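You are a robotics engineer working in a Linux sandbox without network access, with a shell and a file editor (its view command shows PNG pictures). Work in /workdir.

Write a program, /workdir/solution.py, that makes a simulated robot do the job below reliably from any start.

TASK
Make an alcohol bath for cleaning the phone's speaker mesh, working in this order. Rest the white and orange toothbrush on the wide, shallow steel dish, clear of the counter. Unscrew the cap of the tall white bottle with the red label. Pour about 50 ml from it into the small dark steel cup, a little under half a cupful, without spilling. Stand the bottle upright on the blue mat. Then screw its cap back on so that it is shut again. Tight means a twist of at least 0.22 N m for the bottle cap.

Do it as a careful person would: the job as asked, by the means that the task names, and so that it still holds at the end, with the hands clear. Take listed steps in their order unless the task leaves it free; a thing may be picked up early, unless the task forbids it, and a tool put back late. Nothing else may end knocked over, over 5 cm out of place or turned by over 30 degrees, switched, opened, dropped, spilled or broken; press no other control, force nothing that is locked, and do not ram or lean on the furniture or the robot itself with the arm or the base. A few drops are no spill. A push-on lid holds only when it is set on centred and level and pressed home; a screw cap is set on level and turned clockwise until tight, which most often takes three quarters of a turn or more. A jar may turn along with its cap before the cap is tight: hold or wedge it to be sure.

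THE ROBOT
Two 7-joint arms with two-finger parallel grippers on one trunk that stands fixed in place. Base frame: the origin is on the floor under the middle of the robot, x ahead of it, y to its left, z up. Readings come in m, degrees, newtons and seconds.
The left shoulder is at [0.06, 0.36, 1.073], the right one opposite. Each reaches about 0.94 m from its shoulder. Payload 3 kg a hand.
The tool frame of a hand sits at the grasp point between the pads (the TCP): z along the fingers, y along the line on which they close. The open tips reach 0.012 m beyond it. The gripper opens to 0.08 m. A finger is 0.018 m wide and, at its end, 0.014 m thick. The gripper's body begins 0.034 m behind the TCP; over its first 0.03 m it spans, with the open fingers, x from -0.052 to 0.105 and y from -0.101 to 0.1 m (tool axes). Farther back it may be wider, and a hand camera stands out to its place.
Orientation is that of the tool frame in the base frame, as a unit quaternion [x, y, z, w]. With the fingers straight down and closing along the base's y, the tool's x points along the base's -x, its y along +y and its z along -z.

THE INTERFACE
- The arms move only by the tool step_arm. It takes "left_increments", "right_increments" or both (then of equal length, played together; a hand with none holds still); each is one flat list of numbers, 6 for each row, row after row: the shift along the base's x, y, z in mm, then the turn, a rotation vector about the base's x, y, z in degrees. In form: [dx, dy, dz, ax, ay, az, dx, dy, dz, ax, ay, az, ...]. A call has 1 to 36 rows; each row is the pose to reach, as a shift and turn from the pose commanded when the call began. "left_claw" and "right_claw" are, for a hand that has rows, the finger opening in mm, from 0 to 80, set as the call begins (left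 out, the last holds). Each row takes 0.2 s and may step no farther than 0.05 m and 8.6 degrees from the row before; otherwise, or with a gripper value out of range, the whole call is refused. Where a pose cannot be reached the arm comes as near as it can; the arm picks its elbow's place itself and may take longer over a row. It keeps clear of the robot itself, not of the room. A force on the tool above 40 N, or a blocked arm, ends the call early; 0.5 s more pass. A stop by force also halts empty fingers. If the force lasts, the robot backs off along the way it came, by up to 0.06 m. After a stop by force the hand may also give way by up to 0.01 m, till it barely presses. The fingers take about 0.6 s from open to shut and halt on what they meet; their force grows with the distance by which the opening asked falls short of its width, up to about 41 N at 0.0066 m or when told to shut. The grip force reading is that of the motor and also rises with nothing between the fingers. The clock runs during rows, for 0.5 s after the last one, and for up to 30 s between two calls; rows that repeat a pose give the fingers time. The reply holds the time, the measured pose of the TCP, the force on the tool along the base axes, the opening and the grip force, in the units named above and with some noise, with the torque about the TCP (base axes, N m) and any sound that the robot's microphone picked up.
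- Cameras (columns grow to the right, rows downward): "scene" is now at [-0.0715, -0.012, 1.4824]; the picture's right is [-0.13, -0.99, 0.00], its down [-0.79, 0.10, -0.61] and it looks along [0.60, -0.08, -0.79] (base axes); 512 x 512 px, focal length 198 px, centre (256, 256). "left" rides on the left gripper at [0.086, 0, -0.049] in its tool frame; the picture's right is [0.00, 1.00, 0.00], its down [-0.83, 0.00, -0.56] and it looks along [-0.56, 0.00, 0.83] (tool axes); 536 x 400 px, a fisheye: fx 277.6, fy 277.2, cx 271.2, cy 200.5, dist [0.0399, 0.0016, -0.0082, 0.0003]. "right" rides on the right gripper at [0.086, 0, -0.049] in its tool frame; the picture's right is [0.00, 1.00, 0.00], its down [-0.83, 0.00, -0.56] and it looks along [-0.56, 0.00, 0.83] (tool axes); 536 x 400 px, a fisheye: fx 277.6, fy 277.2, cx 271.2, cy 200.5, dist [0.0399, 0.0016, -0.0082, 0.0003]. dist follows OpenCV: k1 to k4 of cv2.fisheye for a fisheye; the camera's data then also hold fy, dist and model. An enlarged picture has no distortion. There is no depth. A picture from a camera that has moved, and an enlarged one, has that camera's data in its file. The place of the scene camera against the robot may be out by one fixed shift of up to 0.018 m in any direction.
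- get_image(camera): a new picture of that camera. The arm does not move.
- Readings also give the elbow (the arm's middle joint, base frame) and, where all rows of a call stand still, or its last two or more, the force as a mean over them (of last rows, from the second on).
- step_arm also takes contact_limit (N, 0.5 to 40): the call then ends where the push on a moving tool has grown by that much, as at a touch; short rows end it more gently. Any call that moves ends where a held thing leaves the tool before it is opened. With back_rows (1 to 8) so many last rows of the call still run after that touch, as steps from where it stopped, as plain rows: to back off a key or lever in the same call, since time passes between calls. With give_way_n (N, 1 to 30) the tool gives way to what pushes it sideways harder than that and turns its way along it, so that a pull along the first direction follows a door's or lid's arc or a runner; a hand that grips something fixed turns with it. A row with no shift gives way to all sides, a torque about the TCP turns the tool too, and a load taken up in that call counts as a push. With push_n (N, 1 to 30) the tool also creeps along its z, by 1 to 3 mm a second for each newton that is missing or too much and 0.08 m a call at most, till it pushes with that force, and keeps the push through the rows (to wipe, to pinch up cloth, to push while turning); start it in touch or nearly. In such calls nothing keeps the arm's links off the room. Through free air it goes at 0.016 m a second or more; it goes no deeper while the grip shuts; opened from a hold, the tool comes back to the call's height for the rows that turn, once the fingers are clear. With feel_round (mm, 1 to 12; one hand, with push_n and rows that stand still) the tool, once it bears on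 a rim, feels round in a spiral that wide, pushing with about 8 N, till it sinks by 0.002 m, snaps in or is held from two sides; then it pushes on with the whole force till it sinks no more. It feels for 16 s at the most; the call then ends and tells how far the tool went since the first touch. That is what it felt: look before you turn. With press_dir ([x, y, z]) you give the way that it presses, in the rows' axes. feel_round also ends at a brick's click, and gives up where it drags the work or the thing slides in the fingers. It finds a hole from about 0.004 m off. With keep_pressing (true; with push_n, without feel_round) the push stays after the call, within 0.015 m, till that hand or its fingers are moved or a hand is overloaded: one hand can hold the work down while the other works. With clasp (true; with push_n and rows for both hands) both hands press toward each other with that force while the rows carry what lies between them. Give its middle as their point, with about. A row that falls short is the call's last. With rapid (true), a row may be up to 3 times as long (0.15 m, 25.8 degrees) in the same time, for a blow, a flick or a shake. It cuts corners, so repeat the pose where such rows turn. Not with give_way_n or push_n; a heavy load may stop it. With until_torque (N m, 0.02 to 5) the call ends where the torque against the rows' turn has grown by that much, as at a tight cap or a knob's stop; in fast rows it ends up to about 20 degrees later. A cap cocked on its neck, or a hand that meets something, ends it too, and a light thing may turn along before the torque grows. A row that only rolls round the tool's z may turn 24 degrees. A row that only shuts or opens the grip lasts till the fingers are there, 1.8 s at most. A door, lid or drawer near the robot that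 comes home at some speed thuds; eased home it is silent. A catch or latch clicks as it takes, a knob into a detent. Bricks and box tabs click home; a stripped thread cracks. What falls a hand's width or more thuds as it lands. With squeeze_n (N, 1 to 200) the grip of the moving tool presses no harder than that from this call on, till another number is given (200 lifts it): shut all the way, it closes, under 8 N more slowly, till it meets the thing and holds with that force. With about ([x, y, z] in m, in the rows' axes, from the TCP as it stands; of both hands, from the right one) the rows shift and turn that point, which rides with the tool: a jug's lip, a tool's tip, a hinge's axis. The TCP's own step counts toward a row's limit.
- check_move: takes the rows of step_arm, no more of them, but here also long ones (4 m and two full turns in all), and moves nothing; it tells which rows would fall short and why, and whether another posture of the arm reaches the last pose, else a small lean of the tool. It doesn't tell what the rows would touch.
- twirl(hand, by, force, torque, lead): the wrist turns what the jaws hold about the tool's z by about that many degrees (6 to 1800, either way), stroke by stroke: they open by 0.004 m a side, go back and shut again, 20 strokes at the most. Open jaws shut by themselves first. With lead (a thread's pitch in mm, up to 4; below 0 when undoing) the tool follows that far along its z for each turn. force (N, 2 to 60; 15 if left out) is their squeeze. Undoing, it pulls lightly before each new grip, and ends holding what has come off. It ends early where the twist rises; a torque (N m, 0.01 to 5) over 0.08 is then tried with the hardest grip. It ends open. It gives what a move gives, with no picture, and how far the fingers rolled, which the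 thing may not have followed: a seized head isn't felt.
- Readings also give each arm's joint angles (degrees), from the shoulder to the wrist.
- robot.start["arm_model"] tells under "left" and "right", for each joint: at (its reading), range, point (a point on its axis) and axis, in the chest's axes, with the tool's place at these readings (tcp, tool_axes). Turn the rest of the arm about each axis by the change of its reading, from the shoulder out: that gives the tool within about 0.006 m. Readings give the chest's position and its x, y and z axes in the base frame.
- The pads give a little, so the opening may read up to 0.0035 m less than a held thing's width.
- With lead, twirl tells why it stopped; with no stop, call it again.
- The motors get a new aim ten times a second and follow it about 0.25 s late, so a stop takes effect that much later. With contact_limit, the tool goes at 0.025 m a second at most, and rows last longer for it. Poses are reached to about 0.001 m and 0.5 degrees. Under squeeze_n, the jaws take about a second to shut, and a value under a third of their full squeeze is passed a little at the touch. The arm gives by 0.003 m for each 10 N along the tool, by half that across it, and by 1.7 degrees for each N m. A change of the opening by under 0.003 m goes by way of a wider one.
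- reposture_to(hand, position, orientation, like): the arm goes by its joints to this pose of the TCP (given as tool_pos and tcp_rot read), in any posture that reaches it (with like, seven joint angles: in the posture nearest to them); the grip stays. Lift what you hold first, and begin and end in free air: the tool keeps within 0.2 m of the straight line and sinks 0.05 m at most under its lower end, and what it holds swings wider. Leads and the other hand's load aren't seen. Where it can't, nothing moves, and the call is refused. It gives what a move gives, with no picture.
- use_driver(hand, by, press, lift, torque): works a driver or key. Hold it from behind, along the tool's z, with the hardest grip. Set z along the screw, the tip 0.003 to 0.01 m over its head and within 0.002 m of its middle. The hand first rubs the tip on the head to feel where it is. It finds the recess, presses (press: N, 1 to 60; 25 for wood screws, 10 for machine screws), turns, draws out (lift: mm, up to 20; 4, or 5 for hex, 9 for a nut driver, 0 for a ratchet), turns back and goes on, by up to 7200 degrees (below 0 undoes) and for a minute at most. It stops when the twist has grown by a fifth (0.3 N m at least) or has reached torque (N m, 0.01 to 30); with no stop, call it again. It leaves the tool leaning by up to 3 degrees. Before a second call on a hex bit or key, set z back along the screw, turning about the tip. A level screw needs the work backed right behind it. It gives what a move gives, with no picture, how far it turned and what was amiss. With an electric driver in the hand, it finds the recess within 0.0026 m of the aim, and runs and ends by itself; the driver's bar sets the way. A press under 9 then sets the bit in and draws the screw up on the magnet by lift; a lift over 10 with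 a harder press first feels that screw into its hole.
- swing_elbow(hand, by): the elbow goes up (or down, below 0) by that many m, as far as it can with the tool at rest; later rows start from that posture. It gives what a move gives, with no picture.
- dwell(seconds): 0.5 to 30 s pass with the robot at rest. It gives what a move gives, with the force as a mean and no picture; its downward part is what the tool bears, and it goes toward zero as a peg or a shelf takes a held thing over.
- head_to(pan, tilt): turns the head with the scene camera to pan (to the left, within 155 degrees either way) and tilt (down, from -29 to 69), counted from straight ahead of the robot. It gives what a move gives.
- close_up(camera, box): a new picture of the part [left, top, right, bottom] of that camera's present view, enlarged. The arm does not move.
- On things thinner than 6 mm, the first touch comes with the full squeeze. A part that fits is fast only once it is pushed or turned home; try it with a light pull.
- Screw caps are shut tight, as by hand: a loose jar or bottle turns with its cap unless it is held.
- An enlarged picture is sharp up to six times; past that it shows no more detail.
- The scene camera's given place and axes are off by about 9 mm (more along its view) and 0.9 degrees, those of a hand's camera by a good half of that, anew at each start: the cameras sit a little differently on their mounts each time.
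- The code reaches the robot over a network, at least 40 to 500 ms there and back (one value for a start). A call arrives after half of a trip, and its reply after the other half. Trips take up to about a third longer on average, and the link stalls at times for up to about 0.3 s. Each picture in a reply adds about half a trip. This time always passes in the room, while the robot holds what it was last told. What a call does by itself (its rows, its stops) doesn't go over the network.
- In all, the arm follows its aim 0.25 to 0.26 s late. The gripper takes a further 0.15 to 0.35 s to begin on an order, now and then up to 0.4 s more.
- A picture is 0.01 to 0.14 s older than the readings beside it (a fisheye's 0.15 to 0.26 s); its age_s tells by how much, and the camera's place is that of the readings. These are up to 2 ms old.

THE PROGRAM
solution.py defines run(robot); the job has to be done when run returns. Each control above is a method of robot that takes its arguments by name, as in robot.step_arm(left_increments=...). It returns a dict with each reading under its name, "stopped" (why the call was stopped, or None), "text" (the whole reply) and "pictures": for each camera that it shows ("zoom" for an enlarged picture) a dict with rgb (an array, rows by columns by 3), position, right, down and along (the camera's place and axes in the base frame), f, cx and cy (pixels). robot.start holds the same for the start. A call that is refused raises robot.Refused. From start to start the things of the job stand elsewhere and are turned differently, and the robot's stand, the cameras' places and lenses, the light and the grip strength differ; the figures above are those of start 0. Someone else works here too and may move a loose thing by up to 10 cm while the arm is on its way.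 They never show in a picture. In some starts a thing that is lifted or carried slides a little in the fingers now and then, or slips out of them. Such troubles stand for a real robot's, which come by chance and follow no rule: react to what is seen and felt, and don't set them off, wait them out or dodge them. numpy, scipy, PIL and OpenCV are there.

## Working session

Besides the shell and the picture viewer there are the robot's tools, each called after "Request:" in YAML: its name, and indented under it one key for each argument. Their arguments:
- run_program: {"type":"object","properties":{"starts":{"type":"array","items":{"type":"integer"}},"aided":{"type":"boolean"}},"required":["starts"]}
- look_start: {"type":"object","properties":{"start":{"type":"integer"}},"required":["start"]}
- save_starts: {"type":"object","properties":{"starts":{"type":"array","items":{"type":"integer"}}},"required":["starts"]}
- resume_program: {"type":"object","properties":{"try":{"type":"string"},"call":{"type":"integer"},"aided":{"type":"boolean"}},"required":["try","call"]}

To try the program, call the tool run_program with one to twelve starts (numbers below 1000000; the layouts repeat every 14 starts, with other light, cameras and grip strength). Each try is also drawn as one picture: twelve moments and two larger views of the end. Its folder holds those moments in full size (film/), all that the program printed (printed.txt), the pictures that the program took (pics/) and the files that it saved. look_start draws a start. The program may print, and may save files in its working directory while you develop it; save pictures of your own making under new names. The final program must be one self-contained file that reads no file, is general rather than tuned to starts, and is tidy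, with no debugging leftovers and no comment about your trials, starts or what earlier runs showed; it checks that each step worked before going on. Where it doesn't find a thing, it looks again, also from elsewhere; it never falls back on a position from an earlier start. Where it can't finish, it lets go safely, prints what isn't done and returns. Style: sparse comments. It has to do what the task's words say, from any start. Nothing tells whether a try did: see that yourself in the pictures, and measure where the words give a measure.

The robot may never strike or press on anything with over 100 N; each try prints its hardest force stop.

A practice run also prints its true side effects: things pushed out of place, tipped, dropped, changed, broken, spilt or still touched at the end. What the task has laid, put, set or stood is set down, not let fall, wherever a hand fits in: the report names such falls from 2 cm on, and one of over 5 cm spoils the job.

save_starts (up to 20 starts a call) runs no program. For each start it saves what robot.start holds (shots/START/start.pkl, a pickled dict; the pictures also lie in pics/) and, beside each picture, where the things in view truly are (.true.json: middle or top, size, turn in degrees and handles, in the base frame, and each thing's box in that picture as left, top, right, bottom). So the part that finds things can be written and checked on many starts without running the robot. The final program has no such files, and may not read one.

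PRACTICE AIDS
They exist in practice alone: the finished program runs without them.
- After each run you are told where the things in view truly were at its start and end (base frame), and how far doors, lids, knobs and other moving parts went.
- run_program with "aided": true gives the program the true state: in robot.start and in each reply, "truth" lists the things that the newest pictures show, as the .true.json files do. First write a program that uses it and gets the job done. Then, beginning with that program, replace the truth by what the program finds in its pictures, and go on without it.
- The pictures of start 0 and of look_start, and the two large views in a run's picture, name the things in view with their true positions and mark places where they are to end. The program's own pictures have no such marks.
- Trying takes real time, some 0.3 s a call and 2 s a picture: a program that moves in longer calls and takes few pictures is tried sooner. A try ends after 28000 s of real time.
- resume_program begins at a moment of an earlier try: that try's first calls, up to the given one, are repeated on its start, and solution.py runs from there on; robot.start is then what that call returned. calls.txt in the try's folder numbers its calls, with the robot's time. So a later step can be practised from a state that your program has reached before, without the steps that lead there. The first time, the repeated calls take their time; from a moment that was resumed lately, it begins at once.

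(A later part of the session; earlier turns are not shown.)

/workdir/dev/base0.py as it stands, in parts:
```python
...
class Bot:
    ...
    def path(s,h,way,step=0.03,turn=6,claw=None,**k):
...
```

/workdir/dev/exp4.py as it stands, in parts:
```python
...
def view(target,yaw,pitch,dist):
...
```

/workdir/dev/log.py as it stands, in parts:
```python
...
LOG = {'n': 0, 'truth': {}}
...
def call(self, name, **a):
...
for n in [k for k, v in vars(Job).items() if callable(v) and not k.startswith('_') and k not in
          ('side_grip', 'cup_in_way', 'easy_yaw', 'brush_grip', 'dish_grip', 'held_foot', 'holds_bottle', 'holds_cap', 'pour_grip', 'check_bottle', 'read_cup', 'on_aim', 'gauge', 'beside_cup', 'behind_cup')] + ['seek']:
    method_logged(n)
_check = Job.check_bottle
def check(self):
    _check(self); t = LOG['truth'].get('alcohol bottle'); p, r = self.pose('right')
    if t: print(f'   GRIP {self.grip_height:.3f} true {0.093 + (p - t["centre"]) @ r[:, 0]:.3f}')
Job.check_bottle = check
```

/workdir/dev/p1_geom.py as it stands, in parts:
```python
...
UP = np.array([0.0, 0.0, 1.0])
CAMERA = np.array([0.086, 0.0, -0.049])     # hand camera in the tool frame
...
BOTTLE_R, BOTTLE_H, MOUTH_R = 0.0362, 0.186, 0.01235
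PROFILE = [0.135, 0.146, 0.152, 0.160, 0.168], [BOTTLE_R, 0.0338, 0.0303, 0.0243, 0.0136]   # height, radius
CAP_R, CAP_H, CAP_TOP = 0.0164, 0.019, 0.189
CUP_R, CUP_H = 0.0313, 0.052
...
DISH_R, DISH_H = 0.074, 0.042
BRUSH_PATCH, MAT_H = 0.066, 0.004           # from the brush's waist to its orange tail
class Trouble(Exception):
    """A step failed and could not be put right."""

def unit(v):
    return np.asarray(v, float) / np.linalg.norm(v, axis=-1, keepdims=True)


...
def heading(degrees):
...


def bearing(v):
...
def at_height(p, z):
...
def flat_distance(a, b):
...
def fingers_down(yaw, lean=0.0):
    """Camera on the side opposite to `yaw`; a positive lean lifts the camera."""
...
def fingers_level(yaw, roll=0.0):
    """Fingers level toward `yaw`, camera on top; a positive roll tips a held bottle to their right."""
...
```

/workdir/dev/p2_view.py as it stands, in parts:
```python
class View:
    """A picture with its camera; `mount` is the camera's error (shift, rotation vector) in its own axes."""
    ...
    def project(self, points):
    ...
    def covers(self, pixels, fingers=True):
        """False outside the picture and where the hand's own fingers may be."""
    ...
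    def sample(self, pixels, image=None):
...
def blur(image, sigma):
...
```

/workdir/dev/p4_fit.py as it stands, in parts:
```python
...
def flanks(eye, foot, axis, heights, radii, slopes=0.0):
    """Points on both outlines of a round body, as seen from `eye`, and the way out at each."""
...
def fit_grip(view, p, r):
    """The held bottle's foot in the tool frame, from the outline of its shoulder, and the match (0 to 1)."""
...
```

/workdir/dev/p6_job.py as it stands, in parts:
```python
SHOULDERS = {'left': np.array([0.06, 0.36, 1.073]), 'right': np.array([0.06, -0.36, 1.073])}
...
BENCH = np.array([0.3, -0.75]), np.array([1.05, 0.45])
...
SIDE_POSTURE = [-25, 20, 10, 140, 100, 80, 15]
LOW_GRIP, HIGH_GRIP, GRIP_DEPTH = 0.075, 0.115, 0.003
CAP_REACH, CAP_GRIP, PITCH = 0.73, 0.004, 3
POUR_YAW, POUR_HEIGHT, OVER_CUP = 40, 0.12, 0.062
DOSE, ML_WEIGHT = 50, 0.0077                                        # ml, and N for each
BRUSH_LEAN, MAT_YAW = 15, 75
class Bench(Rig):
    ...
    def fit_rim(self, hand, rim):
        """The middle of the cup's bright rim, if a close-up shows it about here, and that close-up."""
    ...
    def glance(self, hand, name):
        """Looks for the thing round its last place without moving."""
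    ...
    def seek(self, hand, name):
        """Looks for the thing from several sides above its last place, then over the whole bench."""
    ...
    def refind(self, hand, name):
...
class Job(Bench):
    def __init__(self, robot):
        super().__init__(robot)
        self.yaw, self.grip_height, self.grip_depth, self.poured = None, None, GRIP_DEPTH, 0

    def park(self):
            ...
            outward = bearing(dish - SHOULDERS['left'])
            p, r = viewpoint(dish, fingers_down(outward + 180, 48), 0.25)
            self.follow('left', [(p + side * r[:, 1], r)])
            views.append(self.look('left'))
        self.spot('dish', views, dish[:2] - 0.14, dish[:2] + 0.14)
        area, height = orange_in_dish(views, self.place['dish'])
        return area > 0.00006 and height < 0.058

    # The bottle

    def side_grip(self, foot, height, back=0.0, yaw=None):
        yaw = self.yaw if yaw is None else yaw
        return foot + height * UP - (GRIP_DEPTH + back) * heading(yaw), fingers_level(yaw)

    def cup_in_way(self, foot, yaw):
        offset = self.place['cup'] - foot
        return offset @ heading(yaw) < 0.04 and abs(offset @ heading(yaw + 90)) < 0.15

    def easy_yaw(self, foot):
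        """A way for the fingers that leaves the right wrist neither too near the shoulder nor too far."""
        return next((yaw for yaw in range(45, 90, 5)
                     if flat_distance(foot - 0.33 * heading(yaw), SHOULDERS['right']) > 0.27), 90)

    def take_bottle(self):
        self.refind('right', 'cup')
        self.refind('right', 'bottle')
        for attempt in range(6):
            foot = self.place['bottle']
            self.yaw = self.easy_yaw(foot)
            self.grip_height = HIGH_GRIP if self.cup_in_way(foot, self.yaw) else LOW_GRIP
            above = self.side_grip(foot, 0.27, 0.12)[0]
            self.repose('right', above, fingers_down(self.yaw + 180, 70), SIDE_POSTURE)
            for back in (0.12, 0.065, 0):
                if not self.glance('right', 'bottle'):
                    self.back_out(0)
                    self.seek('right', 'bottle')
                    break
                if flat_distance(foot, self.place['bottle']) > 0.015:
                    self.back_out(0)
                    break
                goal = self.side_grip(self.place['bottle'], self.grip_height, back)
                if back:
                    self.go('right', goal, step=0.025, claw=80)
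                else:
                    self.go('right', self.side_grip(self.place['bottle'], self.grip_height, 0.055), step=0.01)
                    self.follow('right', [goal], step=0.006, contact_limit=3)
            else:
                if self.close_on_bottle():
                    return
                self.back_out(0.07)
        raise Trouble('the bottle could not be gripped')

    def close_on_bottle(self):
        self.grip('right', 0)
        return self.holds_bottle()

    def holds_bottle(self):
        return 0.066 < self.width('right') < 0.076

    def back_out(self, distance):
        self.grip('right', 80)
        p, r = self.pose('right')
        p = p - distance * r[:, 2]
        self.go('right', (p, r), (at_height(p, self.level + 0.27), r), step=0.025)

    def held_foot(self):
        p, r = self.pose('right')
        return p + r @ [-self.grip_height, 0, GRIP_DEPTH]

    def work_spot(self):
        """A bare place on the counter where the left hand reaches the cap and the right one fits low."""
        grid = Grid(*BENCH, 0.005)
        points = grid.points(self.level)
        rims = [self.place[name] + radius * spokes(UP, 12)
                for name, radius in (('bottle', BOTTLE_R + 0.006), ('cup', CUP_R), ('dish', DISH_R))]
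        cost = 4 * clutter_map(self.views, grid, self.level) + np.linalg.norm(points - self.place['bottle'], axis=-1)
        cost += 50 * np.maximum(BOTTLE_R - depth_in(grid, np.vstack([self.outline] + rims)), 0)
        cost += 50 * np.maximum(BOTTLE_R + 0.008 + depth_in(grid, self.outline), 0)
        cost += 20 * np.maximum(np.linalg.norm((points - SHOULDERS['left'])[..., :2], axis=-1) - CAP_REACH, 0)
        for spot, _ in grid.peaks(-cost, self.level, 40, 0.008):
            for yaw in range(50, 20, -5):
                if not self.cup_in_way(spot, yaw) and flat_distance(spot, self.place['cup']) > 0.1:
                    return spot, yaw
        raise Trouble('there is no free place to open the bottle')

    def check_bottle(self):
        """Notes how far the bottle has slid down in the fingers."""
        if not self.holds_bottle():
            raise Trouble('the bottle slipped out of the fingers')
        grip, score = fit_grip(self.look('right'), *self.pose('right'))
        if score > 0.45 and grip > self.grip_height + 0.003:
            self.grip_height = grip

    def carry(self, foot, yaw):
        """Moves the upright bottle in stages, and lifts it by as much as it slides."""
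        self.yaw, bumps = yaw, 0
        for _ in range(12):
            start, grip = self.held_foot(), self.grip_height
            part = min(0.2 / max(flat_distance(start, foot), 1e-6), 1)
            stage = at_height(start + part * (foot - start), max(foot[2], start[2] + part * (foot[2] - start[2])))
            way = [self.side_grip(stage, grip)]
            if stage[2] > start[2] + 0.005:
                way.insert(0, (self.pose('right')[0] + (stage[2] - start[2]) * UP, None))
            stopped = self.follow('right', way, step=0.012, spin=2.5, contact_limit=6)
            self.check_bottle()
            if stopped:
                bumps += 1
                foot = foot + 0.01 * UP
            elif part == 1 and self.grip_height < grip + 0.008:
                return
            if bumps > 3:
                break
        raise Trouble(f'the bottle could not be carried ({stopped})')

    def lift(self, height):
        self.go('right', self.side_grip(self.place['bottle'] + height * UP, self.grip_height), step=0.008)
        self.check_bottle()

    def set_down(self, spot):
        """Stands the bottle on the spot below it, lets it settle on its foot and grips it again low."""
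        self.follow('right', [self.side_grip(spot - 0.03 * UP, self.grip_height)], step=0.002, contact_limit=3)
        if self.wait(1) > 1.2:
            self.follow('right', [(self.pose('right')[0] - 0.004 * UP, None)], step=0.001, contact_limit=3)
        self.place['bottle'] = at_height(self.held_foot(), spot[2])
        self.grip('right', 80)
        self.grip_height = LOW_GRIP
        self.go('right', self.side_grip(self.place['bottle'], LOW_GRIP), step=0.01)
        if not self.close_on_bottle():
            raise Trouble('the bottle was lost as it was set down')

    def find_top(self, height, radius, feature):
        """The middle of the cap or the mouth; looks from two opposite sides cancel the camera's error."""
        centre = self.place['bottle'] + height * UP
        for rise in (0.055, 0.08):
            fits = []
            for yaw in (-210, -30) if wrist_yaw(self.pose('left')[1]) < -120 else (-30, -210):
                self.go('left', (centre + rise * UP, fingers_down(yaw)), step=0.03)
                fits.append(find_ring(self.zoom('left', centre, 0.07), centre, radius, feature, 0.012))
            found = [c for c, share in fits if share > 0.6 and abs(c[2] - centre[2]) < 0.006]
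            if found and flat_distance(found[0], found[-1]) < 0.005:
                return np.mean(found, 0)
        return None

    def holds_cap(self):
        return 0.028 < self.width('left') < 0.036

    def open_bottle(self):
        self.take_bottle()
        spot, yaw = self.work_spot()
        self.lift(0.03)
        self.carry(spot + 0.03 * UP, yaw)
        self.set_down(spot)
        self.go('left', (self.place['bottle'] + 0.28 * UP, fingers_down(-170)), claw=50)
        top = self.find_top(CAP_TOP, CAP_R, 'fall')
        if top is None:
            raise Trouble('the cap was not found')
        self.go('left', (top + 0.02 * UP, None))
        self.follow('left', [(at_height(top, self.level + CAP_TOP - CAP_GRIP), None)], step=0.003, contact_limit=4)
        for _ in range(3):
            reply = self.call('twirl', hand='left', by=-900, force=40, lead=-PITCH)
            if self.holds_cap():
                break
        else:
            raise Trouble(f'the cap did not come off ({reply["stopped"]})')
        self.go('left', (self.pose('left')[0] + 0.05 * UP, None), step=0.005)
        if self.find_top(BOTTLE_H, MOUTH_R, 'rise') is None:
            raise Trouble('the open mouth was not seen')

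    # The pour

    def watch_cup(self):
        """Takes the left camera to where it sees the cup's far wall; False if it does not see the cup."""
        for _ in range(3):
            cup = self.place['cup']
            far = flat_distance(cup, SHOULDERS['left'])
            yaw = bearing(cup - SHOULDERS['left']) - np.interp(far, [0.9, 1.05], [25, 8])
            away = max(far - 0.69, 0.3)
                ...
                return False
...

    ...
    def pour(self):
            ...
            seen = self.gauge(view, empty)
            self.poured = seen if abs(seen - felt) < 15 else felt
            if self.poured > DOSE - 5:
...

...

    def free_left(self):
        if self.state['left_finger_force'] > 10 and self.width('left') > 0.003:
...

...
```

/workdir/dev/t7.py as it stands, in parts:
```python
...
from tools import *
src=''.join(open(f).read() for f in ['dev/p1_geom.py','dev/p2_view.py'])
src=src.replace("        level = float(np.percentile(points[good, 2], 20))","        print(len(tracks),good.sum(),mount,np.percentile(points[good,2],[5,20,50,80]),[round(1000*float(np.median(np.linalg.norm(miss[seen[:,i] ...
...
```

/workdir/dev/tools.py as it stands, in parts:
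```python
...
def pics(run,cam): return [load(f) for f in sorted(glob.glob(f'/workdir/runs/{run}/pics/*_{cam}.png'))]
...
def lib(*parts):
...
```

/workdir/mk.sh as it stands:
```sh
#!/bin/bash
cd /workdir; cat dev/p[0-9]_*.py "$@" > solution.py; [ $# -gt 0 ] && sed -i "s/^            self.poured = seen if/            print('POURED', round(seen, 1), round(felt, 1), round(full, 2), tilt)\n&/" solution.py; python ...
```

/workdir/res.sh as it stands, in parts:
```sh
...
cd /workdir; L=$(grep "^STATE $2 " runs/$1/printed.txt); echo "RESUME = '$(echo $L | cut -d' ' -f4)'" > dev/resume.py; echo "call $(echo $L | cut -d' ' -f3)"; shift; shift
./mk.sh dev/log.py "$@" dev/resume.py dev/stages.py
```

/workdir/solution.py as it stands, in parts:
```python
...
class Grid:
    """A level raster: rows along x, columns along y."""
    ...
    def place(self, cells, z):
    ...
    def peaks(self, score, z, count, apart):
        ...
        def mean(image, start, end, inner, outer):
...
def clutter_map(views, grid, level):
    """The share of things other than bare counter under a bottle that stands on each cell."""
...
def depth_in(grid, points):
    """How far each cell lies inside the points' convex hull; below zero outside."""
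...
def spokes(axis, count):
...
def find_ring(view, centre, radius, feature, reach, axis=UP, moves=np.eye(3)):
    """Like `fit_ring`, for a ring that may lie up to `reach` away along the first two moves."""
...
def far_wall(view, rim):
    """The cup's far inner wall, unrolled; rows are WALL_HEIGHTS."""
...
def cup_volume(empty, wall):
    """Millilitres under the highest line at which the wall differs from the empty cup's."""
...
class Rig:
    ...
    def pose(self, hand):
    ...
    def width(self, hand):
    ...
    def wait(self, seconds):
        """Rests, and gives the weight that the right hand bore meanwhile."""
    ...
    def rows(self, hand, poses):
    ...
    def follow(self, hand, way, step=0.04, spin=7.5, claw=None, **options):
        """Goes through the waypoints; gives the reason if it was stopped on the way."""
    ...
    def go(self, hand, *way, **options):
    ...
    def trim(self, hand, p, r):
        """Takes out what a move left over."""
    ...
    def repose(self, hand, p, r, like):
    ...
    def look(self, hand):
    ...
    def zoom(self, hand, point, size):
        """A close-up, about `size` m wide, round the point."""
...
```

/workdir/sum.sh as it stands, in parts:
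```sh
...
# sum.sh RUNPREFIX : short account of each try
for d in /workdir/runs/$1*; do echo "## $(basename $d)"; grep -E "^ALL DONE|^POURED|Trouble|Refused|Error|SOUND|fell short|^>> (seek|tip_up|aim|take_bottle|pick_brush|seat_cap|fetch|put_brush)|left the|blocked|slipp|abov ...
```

```bash
cd /workdir && ./sum.sh 01[4567]
```

```text
## 014_start1
pick_brush;put_brush;take_bottle; -441.0 off;aim (81.0000);tip_up;seat_cap; sank; 262.0 tight;DONE 49.565481422663936;

## 014_start2
pick_brush;put_brush;take_bottle;seek (right,cup); -441.0 off;aim (81.0000);tip_up;tip_up;tip_up;tip_up; raise Trouble('the bottle could not be brought over the cup');<run_path>.Trouble: the bottle could not be brought over the cup;

## 014_start3
pick_brush;put_brush;take_bottle;seek (right,cup); -271.0 off;aim (81.0000);tip_up;seat_cap; 262.0 tight;DONE 53.96764353947047;

## 014_start5
pick_brush;put_brush;take_bottle; -431.0 off;aim (81.0000);tip_up;seat_cap; 222.0 tight;DONE 50.819675086483436;

## 015_start2


## 016_start2
pick_brush;put_brush;take_bottle; -441.0 off;aim (81.0000);tip_up;seat_cap; 222.0 tight;DONE 45.19822959706306;
75/78 
## 016_start4
pick_brush;put_brush;take_bottle; -271.0 off; raise Trouble(f'the {hand} arm did not arrive ({stopped})');<run_path>.Trouble: the left arm did not arrive (fell short by 71 mm and 3 degrees);
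115/114 
## 016_start6
pick_brush;put_brush;take_bottle; -441.0 off;aim (81.0000);tip_up;seat_cap; , tilt: [-4.9, 51.7]; 261.0 tight;DONE 52.70631443822971;
115/114 75/75 
## 016_start7
pick_brush;put_brush;take_bottle;seek (right,bottle); -441.0 off;aim (81.0000);tip_up;seat_cap; 232.0 tight;DONE 51.44784137850527;
75/76 
## 016_start8
pick_brush;put_brush;take_bottle; -441.0 off;aim (81.0000);tip_up;seat_cap; , tilt: [1.1, 48.1]; 262.0 tight;DONE 55.231831170957996;
115/115 75/76 70/73 77/78 
## 017_start10
pick_brush;put_brush;take_bottle; -271.0 off;aim (81.0000);POURED 49.6 48.1 2.4 89.5;tip_up;seat_cap; sank; 232.0 tight;DONE 49.565481422663936;
115/113 75/72 
## 017_start11
pick_brush;put_brush;take_bottle; -441.0 off;aim (81.0000);POURED 59.0 55.2 2.42 90.5;tip_up;seat_cap; sank; 262.0 tight;DONE 59.04157013420545;
75/76 
## 017_start12
pick_brush;put_brush;take_bottle; -441.0 off;aim (81.0000);POURED 37.2 39.0 2.39 89.0;POURED 51.4 42.9 2.39 89.5;tip_up;seat_cap; sank; 232.0 tight;DONE 51.44784137850527;
75/75 
## 017_start13
pick_brush;put_brush;take_bottle; -441.0 off;aim (81.0000);tip_up;tip_up;tip_up;tip_up;tip_up;tip_up; raise Trouble('the bottle could not be brought over the cup');<run_path>.Trouble: the bottle could not be brought over the cup;
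75/75 75/133 45/134 
## 017_start4
pick_brush;put_brush;take_bottle; -271.0 off;aim (81.0000);POURED 53.3 48.7 2.41 90.0;tip_up;seat_cap; sank; 262.0 tight;DONE 53.3366218281149;
115/114 75/74 
## 017_start9
pick_brush;put_brush;take_bottle; -271.0 off;aim (81.0000);POURED 54.6 52.6 2.44 90.0;tip_up;seat_cap; 252.0 tight;DONE 54.59937988338774;
75/74 
```

```bash
cd /workdir && for d in runs/01[4-7]*; do echo "## $d: $(sed -n '1,/>> close_on_bottle/p' $d/printed.txt | grep 'TRUE alcohol' | tr '\n' ';') $(sed -n '1,/<< pick_brush/p' $d/printed.txt | grep 'TRUE tooth' | tr '\n' ';')"; done; grep -h fit_grip runs/017_start11/printed.txt runs/016_start6/printed.txt | tr -d '\n' | cut -c1-1500
```

```text
## runs/014_start1:  
## runs/014_start2:  
## runs/014_start3:  
## runs/014_start5:  
## runs/015_start2:  
## runs/016_start2:     TRUE toothbrush [0.504, 0.035, 0.809] tilt 6;
## runs/016_start4:  
## runs/016_start6:  
## runs/016_start7:  
## runs/016_start8:     TRUE toothbrush [0.505, 0.035, 0.81] tilt 10;
## runs/017_start10:  
## runs/017_start11:  
## runs/017_start12:     TRUE toothbrush [0.508, 0.032, 0.81] tilt 18;
## runs/017_start13:  
## runs/017_start4:  
## runs/017_start9:     TRUE toothbrush [0.558, 0.032, 0.809] tilt 23;
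   [63] fit_grip (0.0750,0.3733)   [67] fit_grip (0.0750,0.4306)   [93] fit_grip (0.0740,0.4548)   [97] fit_grip (0.0740,0.6410)   [101] fit_grip (0.0730,0.4169)   [105] fit_grip (0.0720,0.3708)   [109] fit_grip (0.0730,0.4090)   [116] fit_grip (0.0730,0.4258)   [121] fit_grip (0.0720,0.8604)   [181] fit_grip (0.0730,0.4155)   [187] fit_grip (0.0740,0.3349)   [191] fit_grip (0.0730,0.4164)   [195] fit_grip (0.0740,0.7251)   [199] fit_grip (0.0750,0.6168)   [203] fit_grip (0.0740,0.6478)   [59] fit_grip (0.1160,0.2889)   [63] fit_grip (0.1150,0.3622)   [91] fit_grip (0.0750,0.4388)   [95] fit_grip (0.0750,0.4385)   [99] fit_grip (0.0750,0.4523)   [103] fit_grip (0.0750,0.3897)   [107] fit_grip (0.0750,0.4242)   [115] fit_grip (0.0750,0.4634)   [120] fit_grip (0.0770,0.4482)   [182] fit_grip (0.0750,0.3860)   [186] fit_grip (0.0750,0.4554)   [190] fit_grip (0.0750,0.3852)   [194] fit_grip (0.0750,0.4369)   [198] fit_grip (0.0750,0.4314)   [204] fit_grip (0.0760,0.4726)   [208] fit_grip (0.0750,0.4741)
```

```bash
cd /workdir && cat > dev/t12.py <<'EOF'
import sys; sys.path.insert(0,'dev')
from tools import *
g=lib('p1','p2','p3','p4'); globals().update(g)
def fit_grip2(view, p, r):
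    heights = np.linspace(0.112, 0.182, 36)
    radii = np.interp(heights, *PROFILE)
    slopes = np.gradient(radii, heights)
    image = np.log(blur(view.rgb, 1.5) + 15)
    def match(hold):
        foot = p + r @ hold
        pixels = [view.project(flanks(view.eye, foot, r[:, 0], heights, radii + d, slopes)[0])
                  for d in (-0.0036, -0.0012, 0.0012)]
        seen = view.covers(pixels[2], fingers=False)
        deep, inner, outer = (view.sample(x, image) for x in pixels)
        edge = np.linalg.norm(inner - outer, axis=-1) - 2 * np.linalg.norm(inner - deep, axis=-1)
        return float(np.sum(np.clip(edge / 0.3, -0.5, 1) * seen) / max(seen.sum(), 30))
    holds = np.mgrid[-0.155:-0.064:0.002, -0.0015:0.002:0.0015, 0:0.02:0.002].reshape(3, -1).T
    best = max(holds, key=match)
    best = max(best + np.mgrid[-2:3, -2:3, -2:3].reshape(3, -1).T * [0.001, 0.0005, 0.001], key=match)
    return best, match(best)
ims=[]
for run in ['017_start11','016_start6','017_start13','014_start2']:
  txt=open(f'runs/{run}/printed.txt').read()
  m=re.findall(r'calibrate \(\[(.*?)\]',txt); mount=np.array(m[-1].split(),float)
  P=[d for d in pics(run,'right') if abs(d['along'][2])<0.7]
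  keep=[]
  for d in P:
    if not keep or np.linalg.norm(keep[-1]['position']-d['position'])>0.002: keep.append(d)
    else: keep[-1]=d
  for d in keep[2:8]:
    v=View(d,'right',mount); A=np.column_stack([d[k] for k in ('right','down','along')]); C=np.array([[0,1,0],[-0.829,0,-0.559],[-0.559,0,0.829]]).T
    r=A@C.T; p=d['position']-r@CAMERA
    t=time.time(); res=fit_grip2(v,p,r); print(run,fit_grip(v,p,r),res,round(time.time()-t,2))
    h=np.linspace(0.1,0.186,60); R=np.interp(h,*PROFILE); im=d['rgb'][:,:,::-1].copy()
    for x,y in v.project(flanks(v.eye,p+r@res[0],r[:,0],h,R,np.gradient(R,h))[0]): cv2.circle(im,(int(x),int(y)),2,(0,0,255),-1)
    ims.append(cv2.resize(im,None,fx=.5,fy=.5))
ims+= [ims[0]*0]*(-len(ims)%6)
cv2.imwrite('v/a.png',np.vstack([np.hstack(ims[i:i+6]) for i in range(0,len(ims),6)]))
EOF
python3 dev/t12.py
```

```text
017_start11 (array([-0.075,  0.   ,  0.004]), 0.8619812556675502) (array([-0.075,  0.   ,  0.004]), 0.8619812556675502) 1.05
017_start11 (array([-0.076,  0.   ,  0.003]), 0.872051511492048) (array([-0.076 , -0.0005,  0.003 ]), 0.8854645320347377) 1.1
017_start11 (array([-0.073,  0.   ,  0.006]), 0.9156520278365524) (array([-0.073,  0.   ,  0.006]), 0.9156520278365524) 1.05
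017_start11 (array([-0.073,  0.   ,  0.006]), 0.9582303365071615) (array([-0.073,  0.   ,  0.006]), 0.9582303365071615) 1.05
017_start11 (array([-0.073,  0.   ,  0.006]), 0.9014485677083334) (array([-0.073,  0.   ,  0.006]), 0.9014485677083334) 1.07
017_start11 (array([-0.073,  0.   ,  0.006]), 0.8519683414035373) (array([-0.073,  0.   ,  0.006]), 0.8519683414035373) 1.05
016_start6 (array([-0.113,  0.   ,  0.005]), 0.5344315634833442) (array([-0.113 ,  0.0005,  0.006 ]), 0.5634258058336046) 1.06
016_start6 (array([-0.114,  0.   ,  0.006]), 0.645086924235026) (array([-0.114,  0.   ,  0.006]), 0.645086924235026) 1.13
016_start6 (array([-0.074,  0.   ,  0.006]), 0.9163852334022522) (array([-0.074 ,  0.0005,  0.005 ]), 0.9401423931121826) 1.05
016_start6 (array([-0.074,  0.   ,  0.006]), 0.934801459312439) (array([-0.074 ,  0.0005,  0.006 ]), 0.9405470490455627) 1.04
016_start6 (array([-0.074,  0.   ,  0.006]), 0.9258190393447876) (array([-0.074 ,  0.0005,  0.006 ]), 0.9286274909973145) 1.04
016_start6 (array([-0.074,  0.   ,  0.006]), 0.8735042810440063) (array([-0.074,  0.   ,  0.006]), 0.8735042810440063) 1.08
017_start13 (array([-0.075,  0.   ,  0.005]), 0.7621682484944662) (array([-0.075,  0.001,  0.005]), 0.8082955100319602) 1.04
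017_start13 (array([-0.075,  0.   ,  0.005]), 0.7137932054924242) (array([-0.075 ,  0.0005,  0.006 ]), 0.8084606979832505) 1.04
017_start13 (array([-0.134,  0.   ,  0.012]), 0.6356852849324545) (array([-0.134,  0.   ,  0.012]), 0.6356852849324545) 1.04
017_start13 (array([-0.134,  0.   ,  0.012]), 0.6699594391716851) (array([-0.134,  0.   ,  0.012]), 0.6699594391716851) 1.04
017_start13 (array([-0.134,  0.   ,  0.012]), 0.6360316806369357) (array([-0.134,  0.   ,  0.012]), 0.6360316806369357) 1.06
017_start13 (array([-0.133,  0.   ,  0.011]), 0.7181688944498698) (array([-0.133,  0.   ,  0.011]), 0.7181688944498698) 1.06
```

```bash
cd /workdir && cp -r dev dev_bak_2340 && python3 - <<'EOF'
s=open('dev/p6_job.py').read()
a=s.index('    # The bottle\n'); b=s.index('    def find_top(')
s=s[:a]+'''    # The bottle

    def side_grip(self, foot, back=0.0):
        r = fingers_level(self.yaw)
        return foot - r @ (self.hold + [0, 0, back]), r

    def cup_in_way(self, foot, yaw):
        offset = self.place['cup'] - foot
        return offset @ heading(yaw) < 0.04 and abs(offset @ heading(yaw + 90)) < 0.15

    def easy_yaw(self, foot):
        """A way for the fingers that leaves the right wrist neither too near the shoulder nor too far."""
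        return next((yaw for yaw in range(45, 90, 5)
                     if flat_distance(foot - 0.33 * heading(yaw), SHOULDERS['right']) > 0.27), 90)

    def take_bottle(self):
        self.refind('right', 'cup')
        self.refind('right', 'bottle')
        for _ in range(6):
            foot = self.place['bottle']
            self.yaw = self.easy_yaw(foot)
            self.hold = HIGH_HOLD if self.cup_in_way(foot, self.yaw) else LOW_HOLD
            above = at_height(self.side_grip(foot, 0.12)[0], self.level + 0.27)
            self.repose('right', above, fingers_down(self.yaw + 180, 70), SIDE_POSTURE)
            for back in (0.12, 0.065, 0):
                if not self.glance('right', 'bottle'):
                    self.back_out(0)
                    self.seek('right', 'bottle')
                    break
                if flat_distance(foot, self.place['bottle']) > 0.015:
                    self.back_out(0)
                    break
                goal = self.side_grip(self.place['bottle'], back)
                if back:
                    self.go('right', goal, step=0.025, claw=80)
                else:
                    self.go('right', self.side_grip(self.place['bottle'], 0.055), step=0.01)
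                    self.follow('right', [goal], step=0.006, contact_limit=3)
            else:
                if self.close_on_bottle():
                    return
                self.back_out(0.07)
        raise Trouble('the bottle could not be gripped')

    def close_on_bottle(self):
        self.grip('right', 0)
        self.stand, self.sound_grip = (self.yaw, self.hold), True
        return self.holds_bottle()

    def holds_bottle(self):
        return 0.066 < self.width('right') < 0.076

    def back_out(self, distance):
        self.grip('right', 80)
        p, r = self.pose('right')
        p = p - distance * r[:, 2]
        self.go('right', (p, r), (at_height(p, self.level + 0.27), r), step=0.025)

    def held_foot(self):
        p, r = self.pose('right')
        return p + r @ self.hold

    def work_spot(self):
        """A bare place on the counter where the left hand reaches the cap and the right one fits low."""
        grid = Grid(*BENCH, 0.005)
        points = grid.points(self.level)
        rims = [self.place[name] + radius * spokes(UP, 12)
                for name, radius in (('bottle', BOTTLE_R + 0.006), ('cup', CUP_R), ('dish', DISH_R))]
        cost = 4 * clutter_map(self.views, grid, self.level) + np.linalg.norm(points - self.place['bottle'], axis=-1)
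        cost += 50 * np.maximum(BOTTLE_R - depth_in(grid, np.vstack([self.outline] + rims)), 0)
        cost += 50 * np.maximum(BOTTLE_R + 0.008 + depth_in(grid, self.outline), 0)
        cost += 20 * np.maximum(np.linalg.norm((points - SHOULDERS['left'])[..., :2], axis=-1) - CAP_REACH, 0)
        for spot, _ in grid.peaks(-cost, self.level, 40, 0.008):
            for yaw in range(50, 20, -5):
                if not self.cup_in_way(spot, yaw) and flat_distance(spot, self.place['cup']) > 0.1:
                    return spot, yaw
        raise Trouble('there is no free place to open the bottle')

    def check_bottle(self):
        """Notes where the bottle sits in the fingers."""
        if not self.holds_bottle():
            raise Slipped('the bottle slipped out of the fingers')
        hold, score = fit_grip(self.look('right'), *self.pose('right'))
        if score > 0.4:
            self.hold = hold
        if self.sound_grip and (-self.hold[0] > min(0.045 - self.stand[1][0], 0.135) or self.hold[2] > 0.0105):
            self.sound_grip = False
            raise Slipped('the bottle kept sliding in the fingers')

    def handle(self, step):
        """Does a step with the bottle, and begins it again with a new grip after a slip."""
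        for attempt in range(6):
            try:
                if attempt and self.holds_bottle():
                    self.put_back()
                elif attempt:
                    self.place['bottle'] = at_height(self.held_foot(), self.level)
                    self.park()
                    self.back_out(0.07)
                    self.take_bottle()
                return step()
            except Slipped as slip:
                last = slip
        raise last

    def lift(self, height):
        self.go('right', self.side_grip(at_height(self.held_foot(), self.level + height)), step=0.008)
        self.check_bottle()

    def carry(self, foot, yaw):
        """Moves the upright bottle in stages, and lifts it by as much as it slides."""
        self.yaw, bumps = yaw, 0
        for _ in range(12):
            start, hold = self.held_foot(), self.hold
            part = min(0.2 / max(flat_distance(start, foot), 1e-6), 1)
            stage = at_height(start + part * (foot - start), max(foot[2], start[2] + part * (foot[2] - start[2])))
            way = [self.side_grip(stage)]
            if stage[2] > start[2] + 0.005:
                way.insert(0, (self.pose('right')[0] + (stage[2] - start[2]) * UP, None))
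            stopped = self.follow('right', way, step=0.012, spin=2.5, contact_limit=6)
            self.check_bottle()
            if stopped:
                bumps += 1
                foot = foot + 0.01 * UP
            elif part == 1 and self.hold[0] > hold[0] - 0.008:
                return
            if bumps > 3:
                break
        raise Trouble(f'the bottle could not be carried ({stopped})')

    def travel(self, foot, yaw):
        """Carries the bottle there high enough to clear the cup, and round the cup if that lies between."""
        self.tip_up()
        self.park()
        if self.held_foot()[2] < self.level + 0.02:
            self.lift(OVER_CUP)
        y = self.held_foot()[1]
        way = [self.place['cup'] + 0.125 * heading(a) + OVER_CUP * UP for a in (55, 0)]
        for spot in way if y > foot[1] else way[::-1]:
            if (spot[1] - y) * (foot[1] - spot[1]) > 0:
                self.carry(spot, POUR_YAW)
        self.carry(foot, yaw)

    def set_down(self, spot, hold):
        """Stands the bottle on the spot below it, lets it settle on its foot and grips it again."""
        self.follow('right', [self.side_grip(spot - 0.03 * UP)], step=0.002, contact_limit=3)
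        if self.wait(1) > 1.2:
            self.follow('right', [(self.pose('right')[0] - 0.004 * UP, None)], step=0.001, contact_limit=3)
        self.place['bottle'] = at_height(self.held_foot(), spot[2])
        self.grip('right', 80)
        self.hold = hold
        self.go('right', self.side_grip(self.place['bottle']), step=0.01)
        if not self.close_on_bottle():
            raise Slipped('the bottle was lost as it was set down')

    def put_back(self):
        spot, (yaw, hold), self.sound_grip = self.place['bottle'], self.stand, False
        if flat_distance(self.held_foot(), spot) > 0.02:
            self.travel(spot + 0.03 * UP, yaw)
        self.set_down(at_height(self.held_foot(), spot[2]), hold)

    def bring_near(self):
        spot, yaw = self.work_spot()
        self.lift(0.03)
        self.carry(spot + 0.03 * UP, yaw)
        self.set_down(spot, LOW_HOLD)

    # The cap

'''+s[b:]
a=s.index('    def open_bottle(');
s=s[:a]+'''    def unscrew(self):
        for _ in range(4):
            top = self.find_top(CAP_TOP, CAP_R, 'fall')
            if top is None:
                raise Trouble('the cap was not found on the bottle')
            self.go('left', (top + 0.02 * UP, None))
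            self.follow('left', [(top - CAP_GRIP * UP, None)], step=0.003, contact_limit=4)
            self.call('twirl', hand='left', by=-900, force=40, lead=-PITCH)
            self.go('left', (self.pose('left')[0] + 0.05 * UP, None), step=0.005)
            if self.holds_cap():
                return self.find_mouth_top()
            self.grip('left', 50)
        raise Trouble('the cap did not come off')

    def find_mouth_top(self):
        mouth = self.find_top(BOTTLE_H, MOUTH_R, 'rise')
        if mouth is None:
            raise Trouble('the open mouth was not seen')
        return mouth

    def open_bottle(self):
        self.take_bottle()
        self.handle(self.bring_near)
        self.go('left', (self.place['bottle'] + 0.28 * UP, fingers_down(-170)), claw=50)
        self.unscrew()

    def seat_cap(self, mouth):
        """Lowers the cap over the neck, feeling round for it if it lands on the rim."""
        r, rim = fingers_down(-120), mouth + (CAP_H - CAP_GRIP) * UP
        self.go('left', (mouth + 0.055 * UP, r), (rim + 0.008 * UP, r), step=0.02)
        for _ in range(5):
            if not self.holds_cap():
                raise Trouble('the cap slipped out of the fingers')
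            self.trim('left', rim + 0.006 * UP, r)
            self.follow('left', [(rim - 0.014 * UP, r)], step=0.001, contact_limit=3)
            if self.pose('left')[0][2] > rim[2] - 0.007:
                self.call('step_arm', left_increments=[0] * 12, push_n=5, feel_round=4)
            if self.pose('left')[0][2] < rim[2] - 0.007:
                break
        self.grip('left', 44)

    def screw_on(self, mouth):
        """True if the cap came tight and sits home."""
        self.seat_cap(mouth)
        shut = mouth + (CAP_TOP - BOTTLE_H) * UP
        self.follow('left', [(shut + (0.002 - CAP_GRIP) * UP, None)], step=0.002, contact_limit=3)
        for _ in range(2):
            reply = self.call('twirl', hand='left', by=1080, force=30, torque=0.35, lead=PITCH)
            tight = 'torque asked' in (reply['stopped'] or '')
            if tight:
                break
        self.grip('left', 55)
        self.go('left', (self.pose('left')[0] + 0.05 * UP, None), step=0.01)
        top = self.find_top(CAP_TOP, CAP_R, 'fall')
        return tight and top is not None and top[2] < shut[2] + 0.003

    def shut_bottle(self):
        self.go('left', (self.place['bottle'] + 0.28 * UP, None))
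        mouth = self.find_mouth_top()
        for attempt in range(3):
            if self.screw_on(self.unscrew() if attempt else mouth):
                break
        else:
            raise Trouble('the cap would not sit home and tight')
        self.park()
        self.back_out(0.07)
        if not self.glance('left', 'bottle') and not self.glance('right', 'bottle'):
            self.seek('left', 'bottle')
        if flat_distance(self.place['bottle'], mouth) > 0.03:
            raise Trouble('the bottle did not stay in its place')

    # The pour

    def watch_cup(self):
        """Takes the left camera to where it sees the cup's far wall; False if it does not see the cup."""
        for _ in range(3):
            cup = self.place['cup']
            far = flat_distance(cup, SHOULDERS['left'])
            yaw = bearing(cup - SHOULDERS['left']) - np.interp(far, [0.9, 1.05], [25, 8])
            away = max(far - 0.69, 0.3)
            r = fingers_down(yaw, -28)
            eye = cup - away * heading(yaw) + (CUP_H + 1.04 * away) * UP
            self.follow('left', [(eye - r @ CAMERA, r)])
            if not (self.read_cup() or self.glance('left', 'cup')):
                return False
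            if flat_distance(cup, self.place['cup']) < 0.02:
                return True
        return False

    def read_cup(self):
        """A close-up of the cup and the lip above it, if the rim is still about where it was."""
        rim, view = self.fit_rim('left', self.place['cup'] + CUP_H * UP)
        if rim is None:
            return None
        self.place['cup'] = at_height(rim, self.level)
        return view

    def pour_grip(self, tilt, back=0.0):
        """The bottle tipped to the left of the fingers; at no `back` its lip is over the cup's middle when level."""
        grip, depth = -self.hold[0], self.hold[2]
        along = (BOTTLE_H - grip + 0.003 + back) * heading(POUR_YAW + 90) + depth * heading(POUR_YAW)
        rise = max(back / 2, (grip - 0.06) * np.cos(np.radians(tilt)))
        return self.place['cup'] - along + (POUR_HEIGHT + rise) * UP, fingers_level(POUR_YAW, -tilt)

    def find_mouth(self, view=None):
        """Notes where the mouth sits in the right hand, in case the bottle has slid or turned."""
        p, r = self.pose('right')
        mouth, reach = self.held_foot() + BOTTLE_H * r[:, 0], 0.008 if view else 0.03
        view = view or self.zoom('left', mouth, 0.11)
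        mouth, share = find_ring(view, mouth, MOUTH_R, 'rise', reach, r[:, 0], r.T[[0, 2]])
        if share > 0.4:
            self.hold = (mouth - p) @ r - [BOTTLE_H, 0, 0]
        return share > 0.4

    def on_aim(self, view):
        """True if the close-up shows the cup, and the mouth where it pours into it."""
        return bool(view) and self.find_mouth(view) and flat_distance(self.pour_grip(90)[0], self.pose('right')[0]) < 0.006

    def beside_cup(self, back=0.03):
        p, r = self.pour_grip(0, back)
        return at_height(p + r @ self.hold, self.level + OVER_CUP)

    def tip_up(self):
        upright = self.pose('right')[1][2, 0]
        if upright < 0.98:
            way = [self.pour_grip(60, 0.02)] if upright < 0.5 else []
            self.go('right', *way, self.pour_grip(0, 0.03), step=0.01, spin=4)
            self.check_bottle()

    def aim(self, tilt):
        """Tips the bottle to just short of pouring, checking cup and mouth on the way."""
        aside = 0.03
        for _ in range(6):
            self.tip_up()
            if not self.watch_cup():
                aside = min(aside + 0.06, 0.15)
                self.carry(self.beside_cup(aside), POUR_YAW)
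                continue
            self.carry(self.beside_cup(), POUR_YAW)
            if not self.read_cup():
                continue
            self.go('right', self.pour_grip(tilt - 12, 0.02), spin=4)
            self.check_bottle()
            if self.find_mouth() and self.read_cup():
                self.go('right', self.pour_grip(tilt), step=0.008, spin=2)
                self.trim('right', *self.pour_grip(tilt))
                view = self.read_cup()
                if self.on_aim(view):
                    return view
        raise Trouble('the bottle could not be brought over the cup')

    def tip(self, tilt):
        self.call('step_arm', right_increments=self.rows('right', [self.pour_grip(tilt)]))

    def wall(self, view):
        return far_wall(view, self.place['cup'] + CUP_H * UP)

    def gauge(self, view, before):
        return max(cup_volume(before, self.wall(view)), self.poured)

    def run_out(self, before):
        """Tips on by small steps till the cup holds the dose; the weight guards against a misread level."""
        weights, levels = [], []
        self.go('right', self.pour_grip(self.tilt), spin=2)
        while self.tilt < 110:
            weights.append(self.wait(1))
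            view = self.read_cup()
            if not self.on_aim(view):
                break
            ml = max(self.gauge(view, before), (self.full - np.mean(weights[-4:])) / ML_WEIGHT - 20 - 20 / len(weights))
            levels.append(ml)
            gain = np.clip(ml - levels[max(len(levels) - 2, 0)], 0, 8)
            if ml + gain >= DOSE:
                break
            if len(levels) > 1 and gain < 2:
                self.tilt += 1.5 if ml < 4 else 0.5
                self.tip(self.tilt)
                levels = levels[-1:] if ml < 4 else []
        self.tip(self.tilt - 6)

    def fill_cup(self):
        if self.stand[1] is HIGH_HOLD:
            self.bring_near()
        self.travel(self.beside_cup(), POUR_YAW)
        dry = float(np.interp(self.wait(5), [2.6, 5], [81, 40]))
        self.tilt, view = max(self.tilt, dry), None
        for _ in range(6):
            if not self.on_aim(view):
                before = self.wall(self.aim(dry))
            self.full = self.full or (self.wait(30) + self.wait(30)) / 2
            self.run_out(before)
            felt = (self.full - self.wait(30)) / ML_WEIGHT
            view = self.read_cup()
            seen = self.gauge(view, before) if view else felt
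            self.poured = seen if abs(seen - felt) < 15 else felt
            if self.poured > DOSE - 5:
                return

    def pour(self):
        self.handle(self.fill_cup)
        if abs(self.poured - DOSE) > 15:
            raise Trouble(f'the cup holds about {self.poured:.0f} ml')

    # The mat

    def mat_spot(self):
        self.refind('left', 'mat')
        grid, inside = self.blue
        points = grid.points(self.level)
        worth = np.minimum(inside, 0.055) - 0.15 * np.linalg.norm(points - self.place['mat'], axis=-1)
        worth += 0.5 * np.minimum(np.linalg.norm(points - self.place['dish'], axis=-1), 0.2)
        return grid.peaks(worth, self.level + MAT_H / 2, 1, 0.01)[0][0]

    def bring_to_mat(self):
        self.tip_up()
        self.park()
        spot = self.mat_spot()
        self.travel(spot + 0.035 * UP, MAT_YAW)
        self.set_down(spot, LOW_HOLD)

    def stand_bottle(self):
        self.handle(self.bring_to_mat)

    # Giving up

    def free_right(self):
        if self.holds_bottle():
            self.put_back()
        if self.pose('right')[0][2] < self.level + 0.2:
            self.back_out(0.07)

'''+s[s.index('    def free_left('):]
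s=s.replace("LOW_GRIP, HIGH_GRIP, GRIP_DEPTH = 0.075, 0.115, 0.003\n","LOW_HOLD, HIGH_HOLD = np.array([[-0.075, 0, 0.003], [-0.115, 0, 0.003]])    # the bottle's foot in the tool frame\n")
s=s.replace("        self.yaw, self.grip_height, self.grip_depth, self.poured = None, None, GRIP_DEPTH, 0\n",
"""        self.yaw, self.hold = None, None
        self.stand, self.sound_grip = None, False       # yaw and hold at which the bottle last stood
        self.tilt, self.full, self.poured = 0, None, 0
""")
open('dev/p6_job.py','w').write(s)
s=open('dev/p1_geom.py').read()
s=s.replace('''def unit(v):''','''class Slipped(Trouble):
    """The bottle has left the fingers or sits badly in them."""


def unit(v):''',1)
open('dev/p1_geom.py','w').write(s)
s=open('dev/log.py').read()
s=s.replace("""    _check(self); t = LOG['truth'].get('alcohol bottle'); p, r = self.pose('right')
    if t: print(f'   GRIP {self.grip_height:.3f} true {0.093 + (p - t["centre"]) @ r[:, 0]:.3f}')""","""    try: _check(self)
    except Slipped as e: print('   SLIPPED', e); raise
    finally:
        t = LOG['truth'].get('alcohol bottle'); p, r = self.pose('right')
        print(f'   GRIP {-self.hold[0]:.3f} true {0.093 + (p - t["centre"]) @ r[:, 0] if t else 0:.3f} depth {self.hold[2]:.3f} true {(t["centre"] - p) @ r[:, 2] if t else 0:.3f}')""")
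s=s.replace("'beside_cup', 'behind_cup')","'beside_cup', 'wall')")
open('dev/log.py','w').write(s)
EOF
sed -i 's/self.poured = seen if/self.poured = seen if/; s/round(full, 2), tilt/round(self.full, 2), self.tilt/' mk.sh; sed -i 's/tip_up|aim/put_back|unscrew|aim/; s/\^POURED|/^POURED|SLIPPED|/' sum.sh; ./mk.sh dev/log.py dev/stages.py; grep -n "grip_height\|grip_depth\|GRIP_DEPTH\|LOW_GRIP\|HIGH_GRIP" solution.py; python3 -m pyflakes solution.py 2>&1 | head
```

```text
1405 solution.py
python3.13: No module named pyflakes
```

```bash
cd /workdir && python3 - <<'EOF'
s=open('dev/p6_job.py').read()
s=s.replace("[[-0.075, 0, 0.003], [-0.115, 0, 0.003]]","[[-0.075, 0, 0.004], [-0.115, 0, 0.004]]")
s=s.replace("""        self.lift(0.03)
        self.carry(spot + 0.03 * UP, yaw)
""","""        self.lift(0.03)
        self.sound_grip = False
        self.carry(spot + 0.03 * UP, yaw)
""")
s=s.replace("""        if abs(self.poured - DOSE) > 15:
            raise Trouble(f'the cup holds about {self.poured:.0f} ml')
""","""        if self.poured < DOSE - 15:
            raise Trouble(f'the cup holds only about {self.poured:.0f} ml')
        if self.poured > DOSE + 15:
            print('Not done right: too much was poured.')
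""")
open('dev/p6_job.py','w').write(s)
EOF
./mk.sh dev/log.py dev/stages.py
```

```text
1408 solution.py
```

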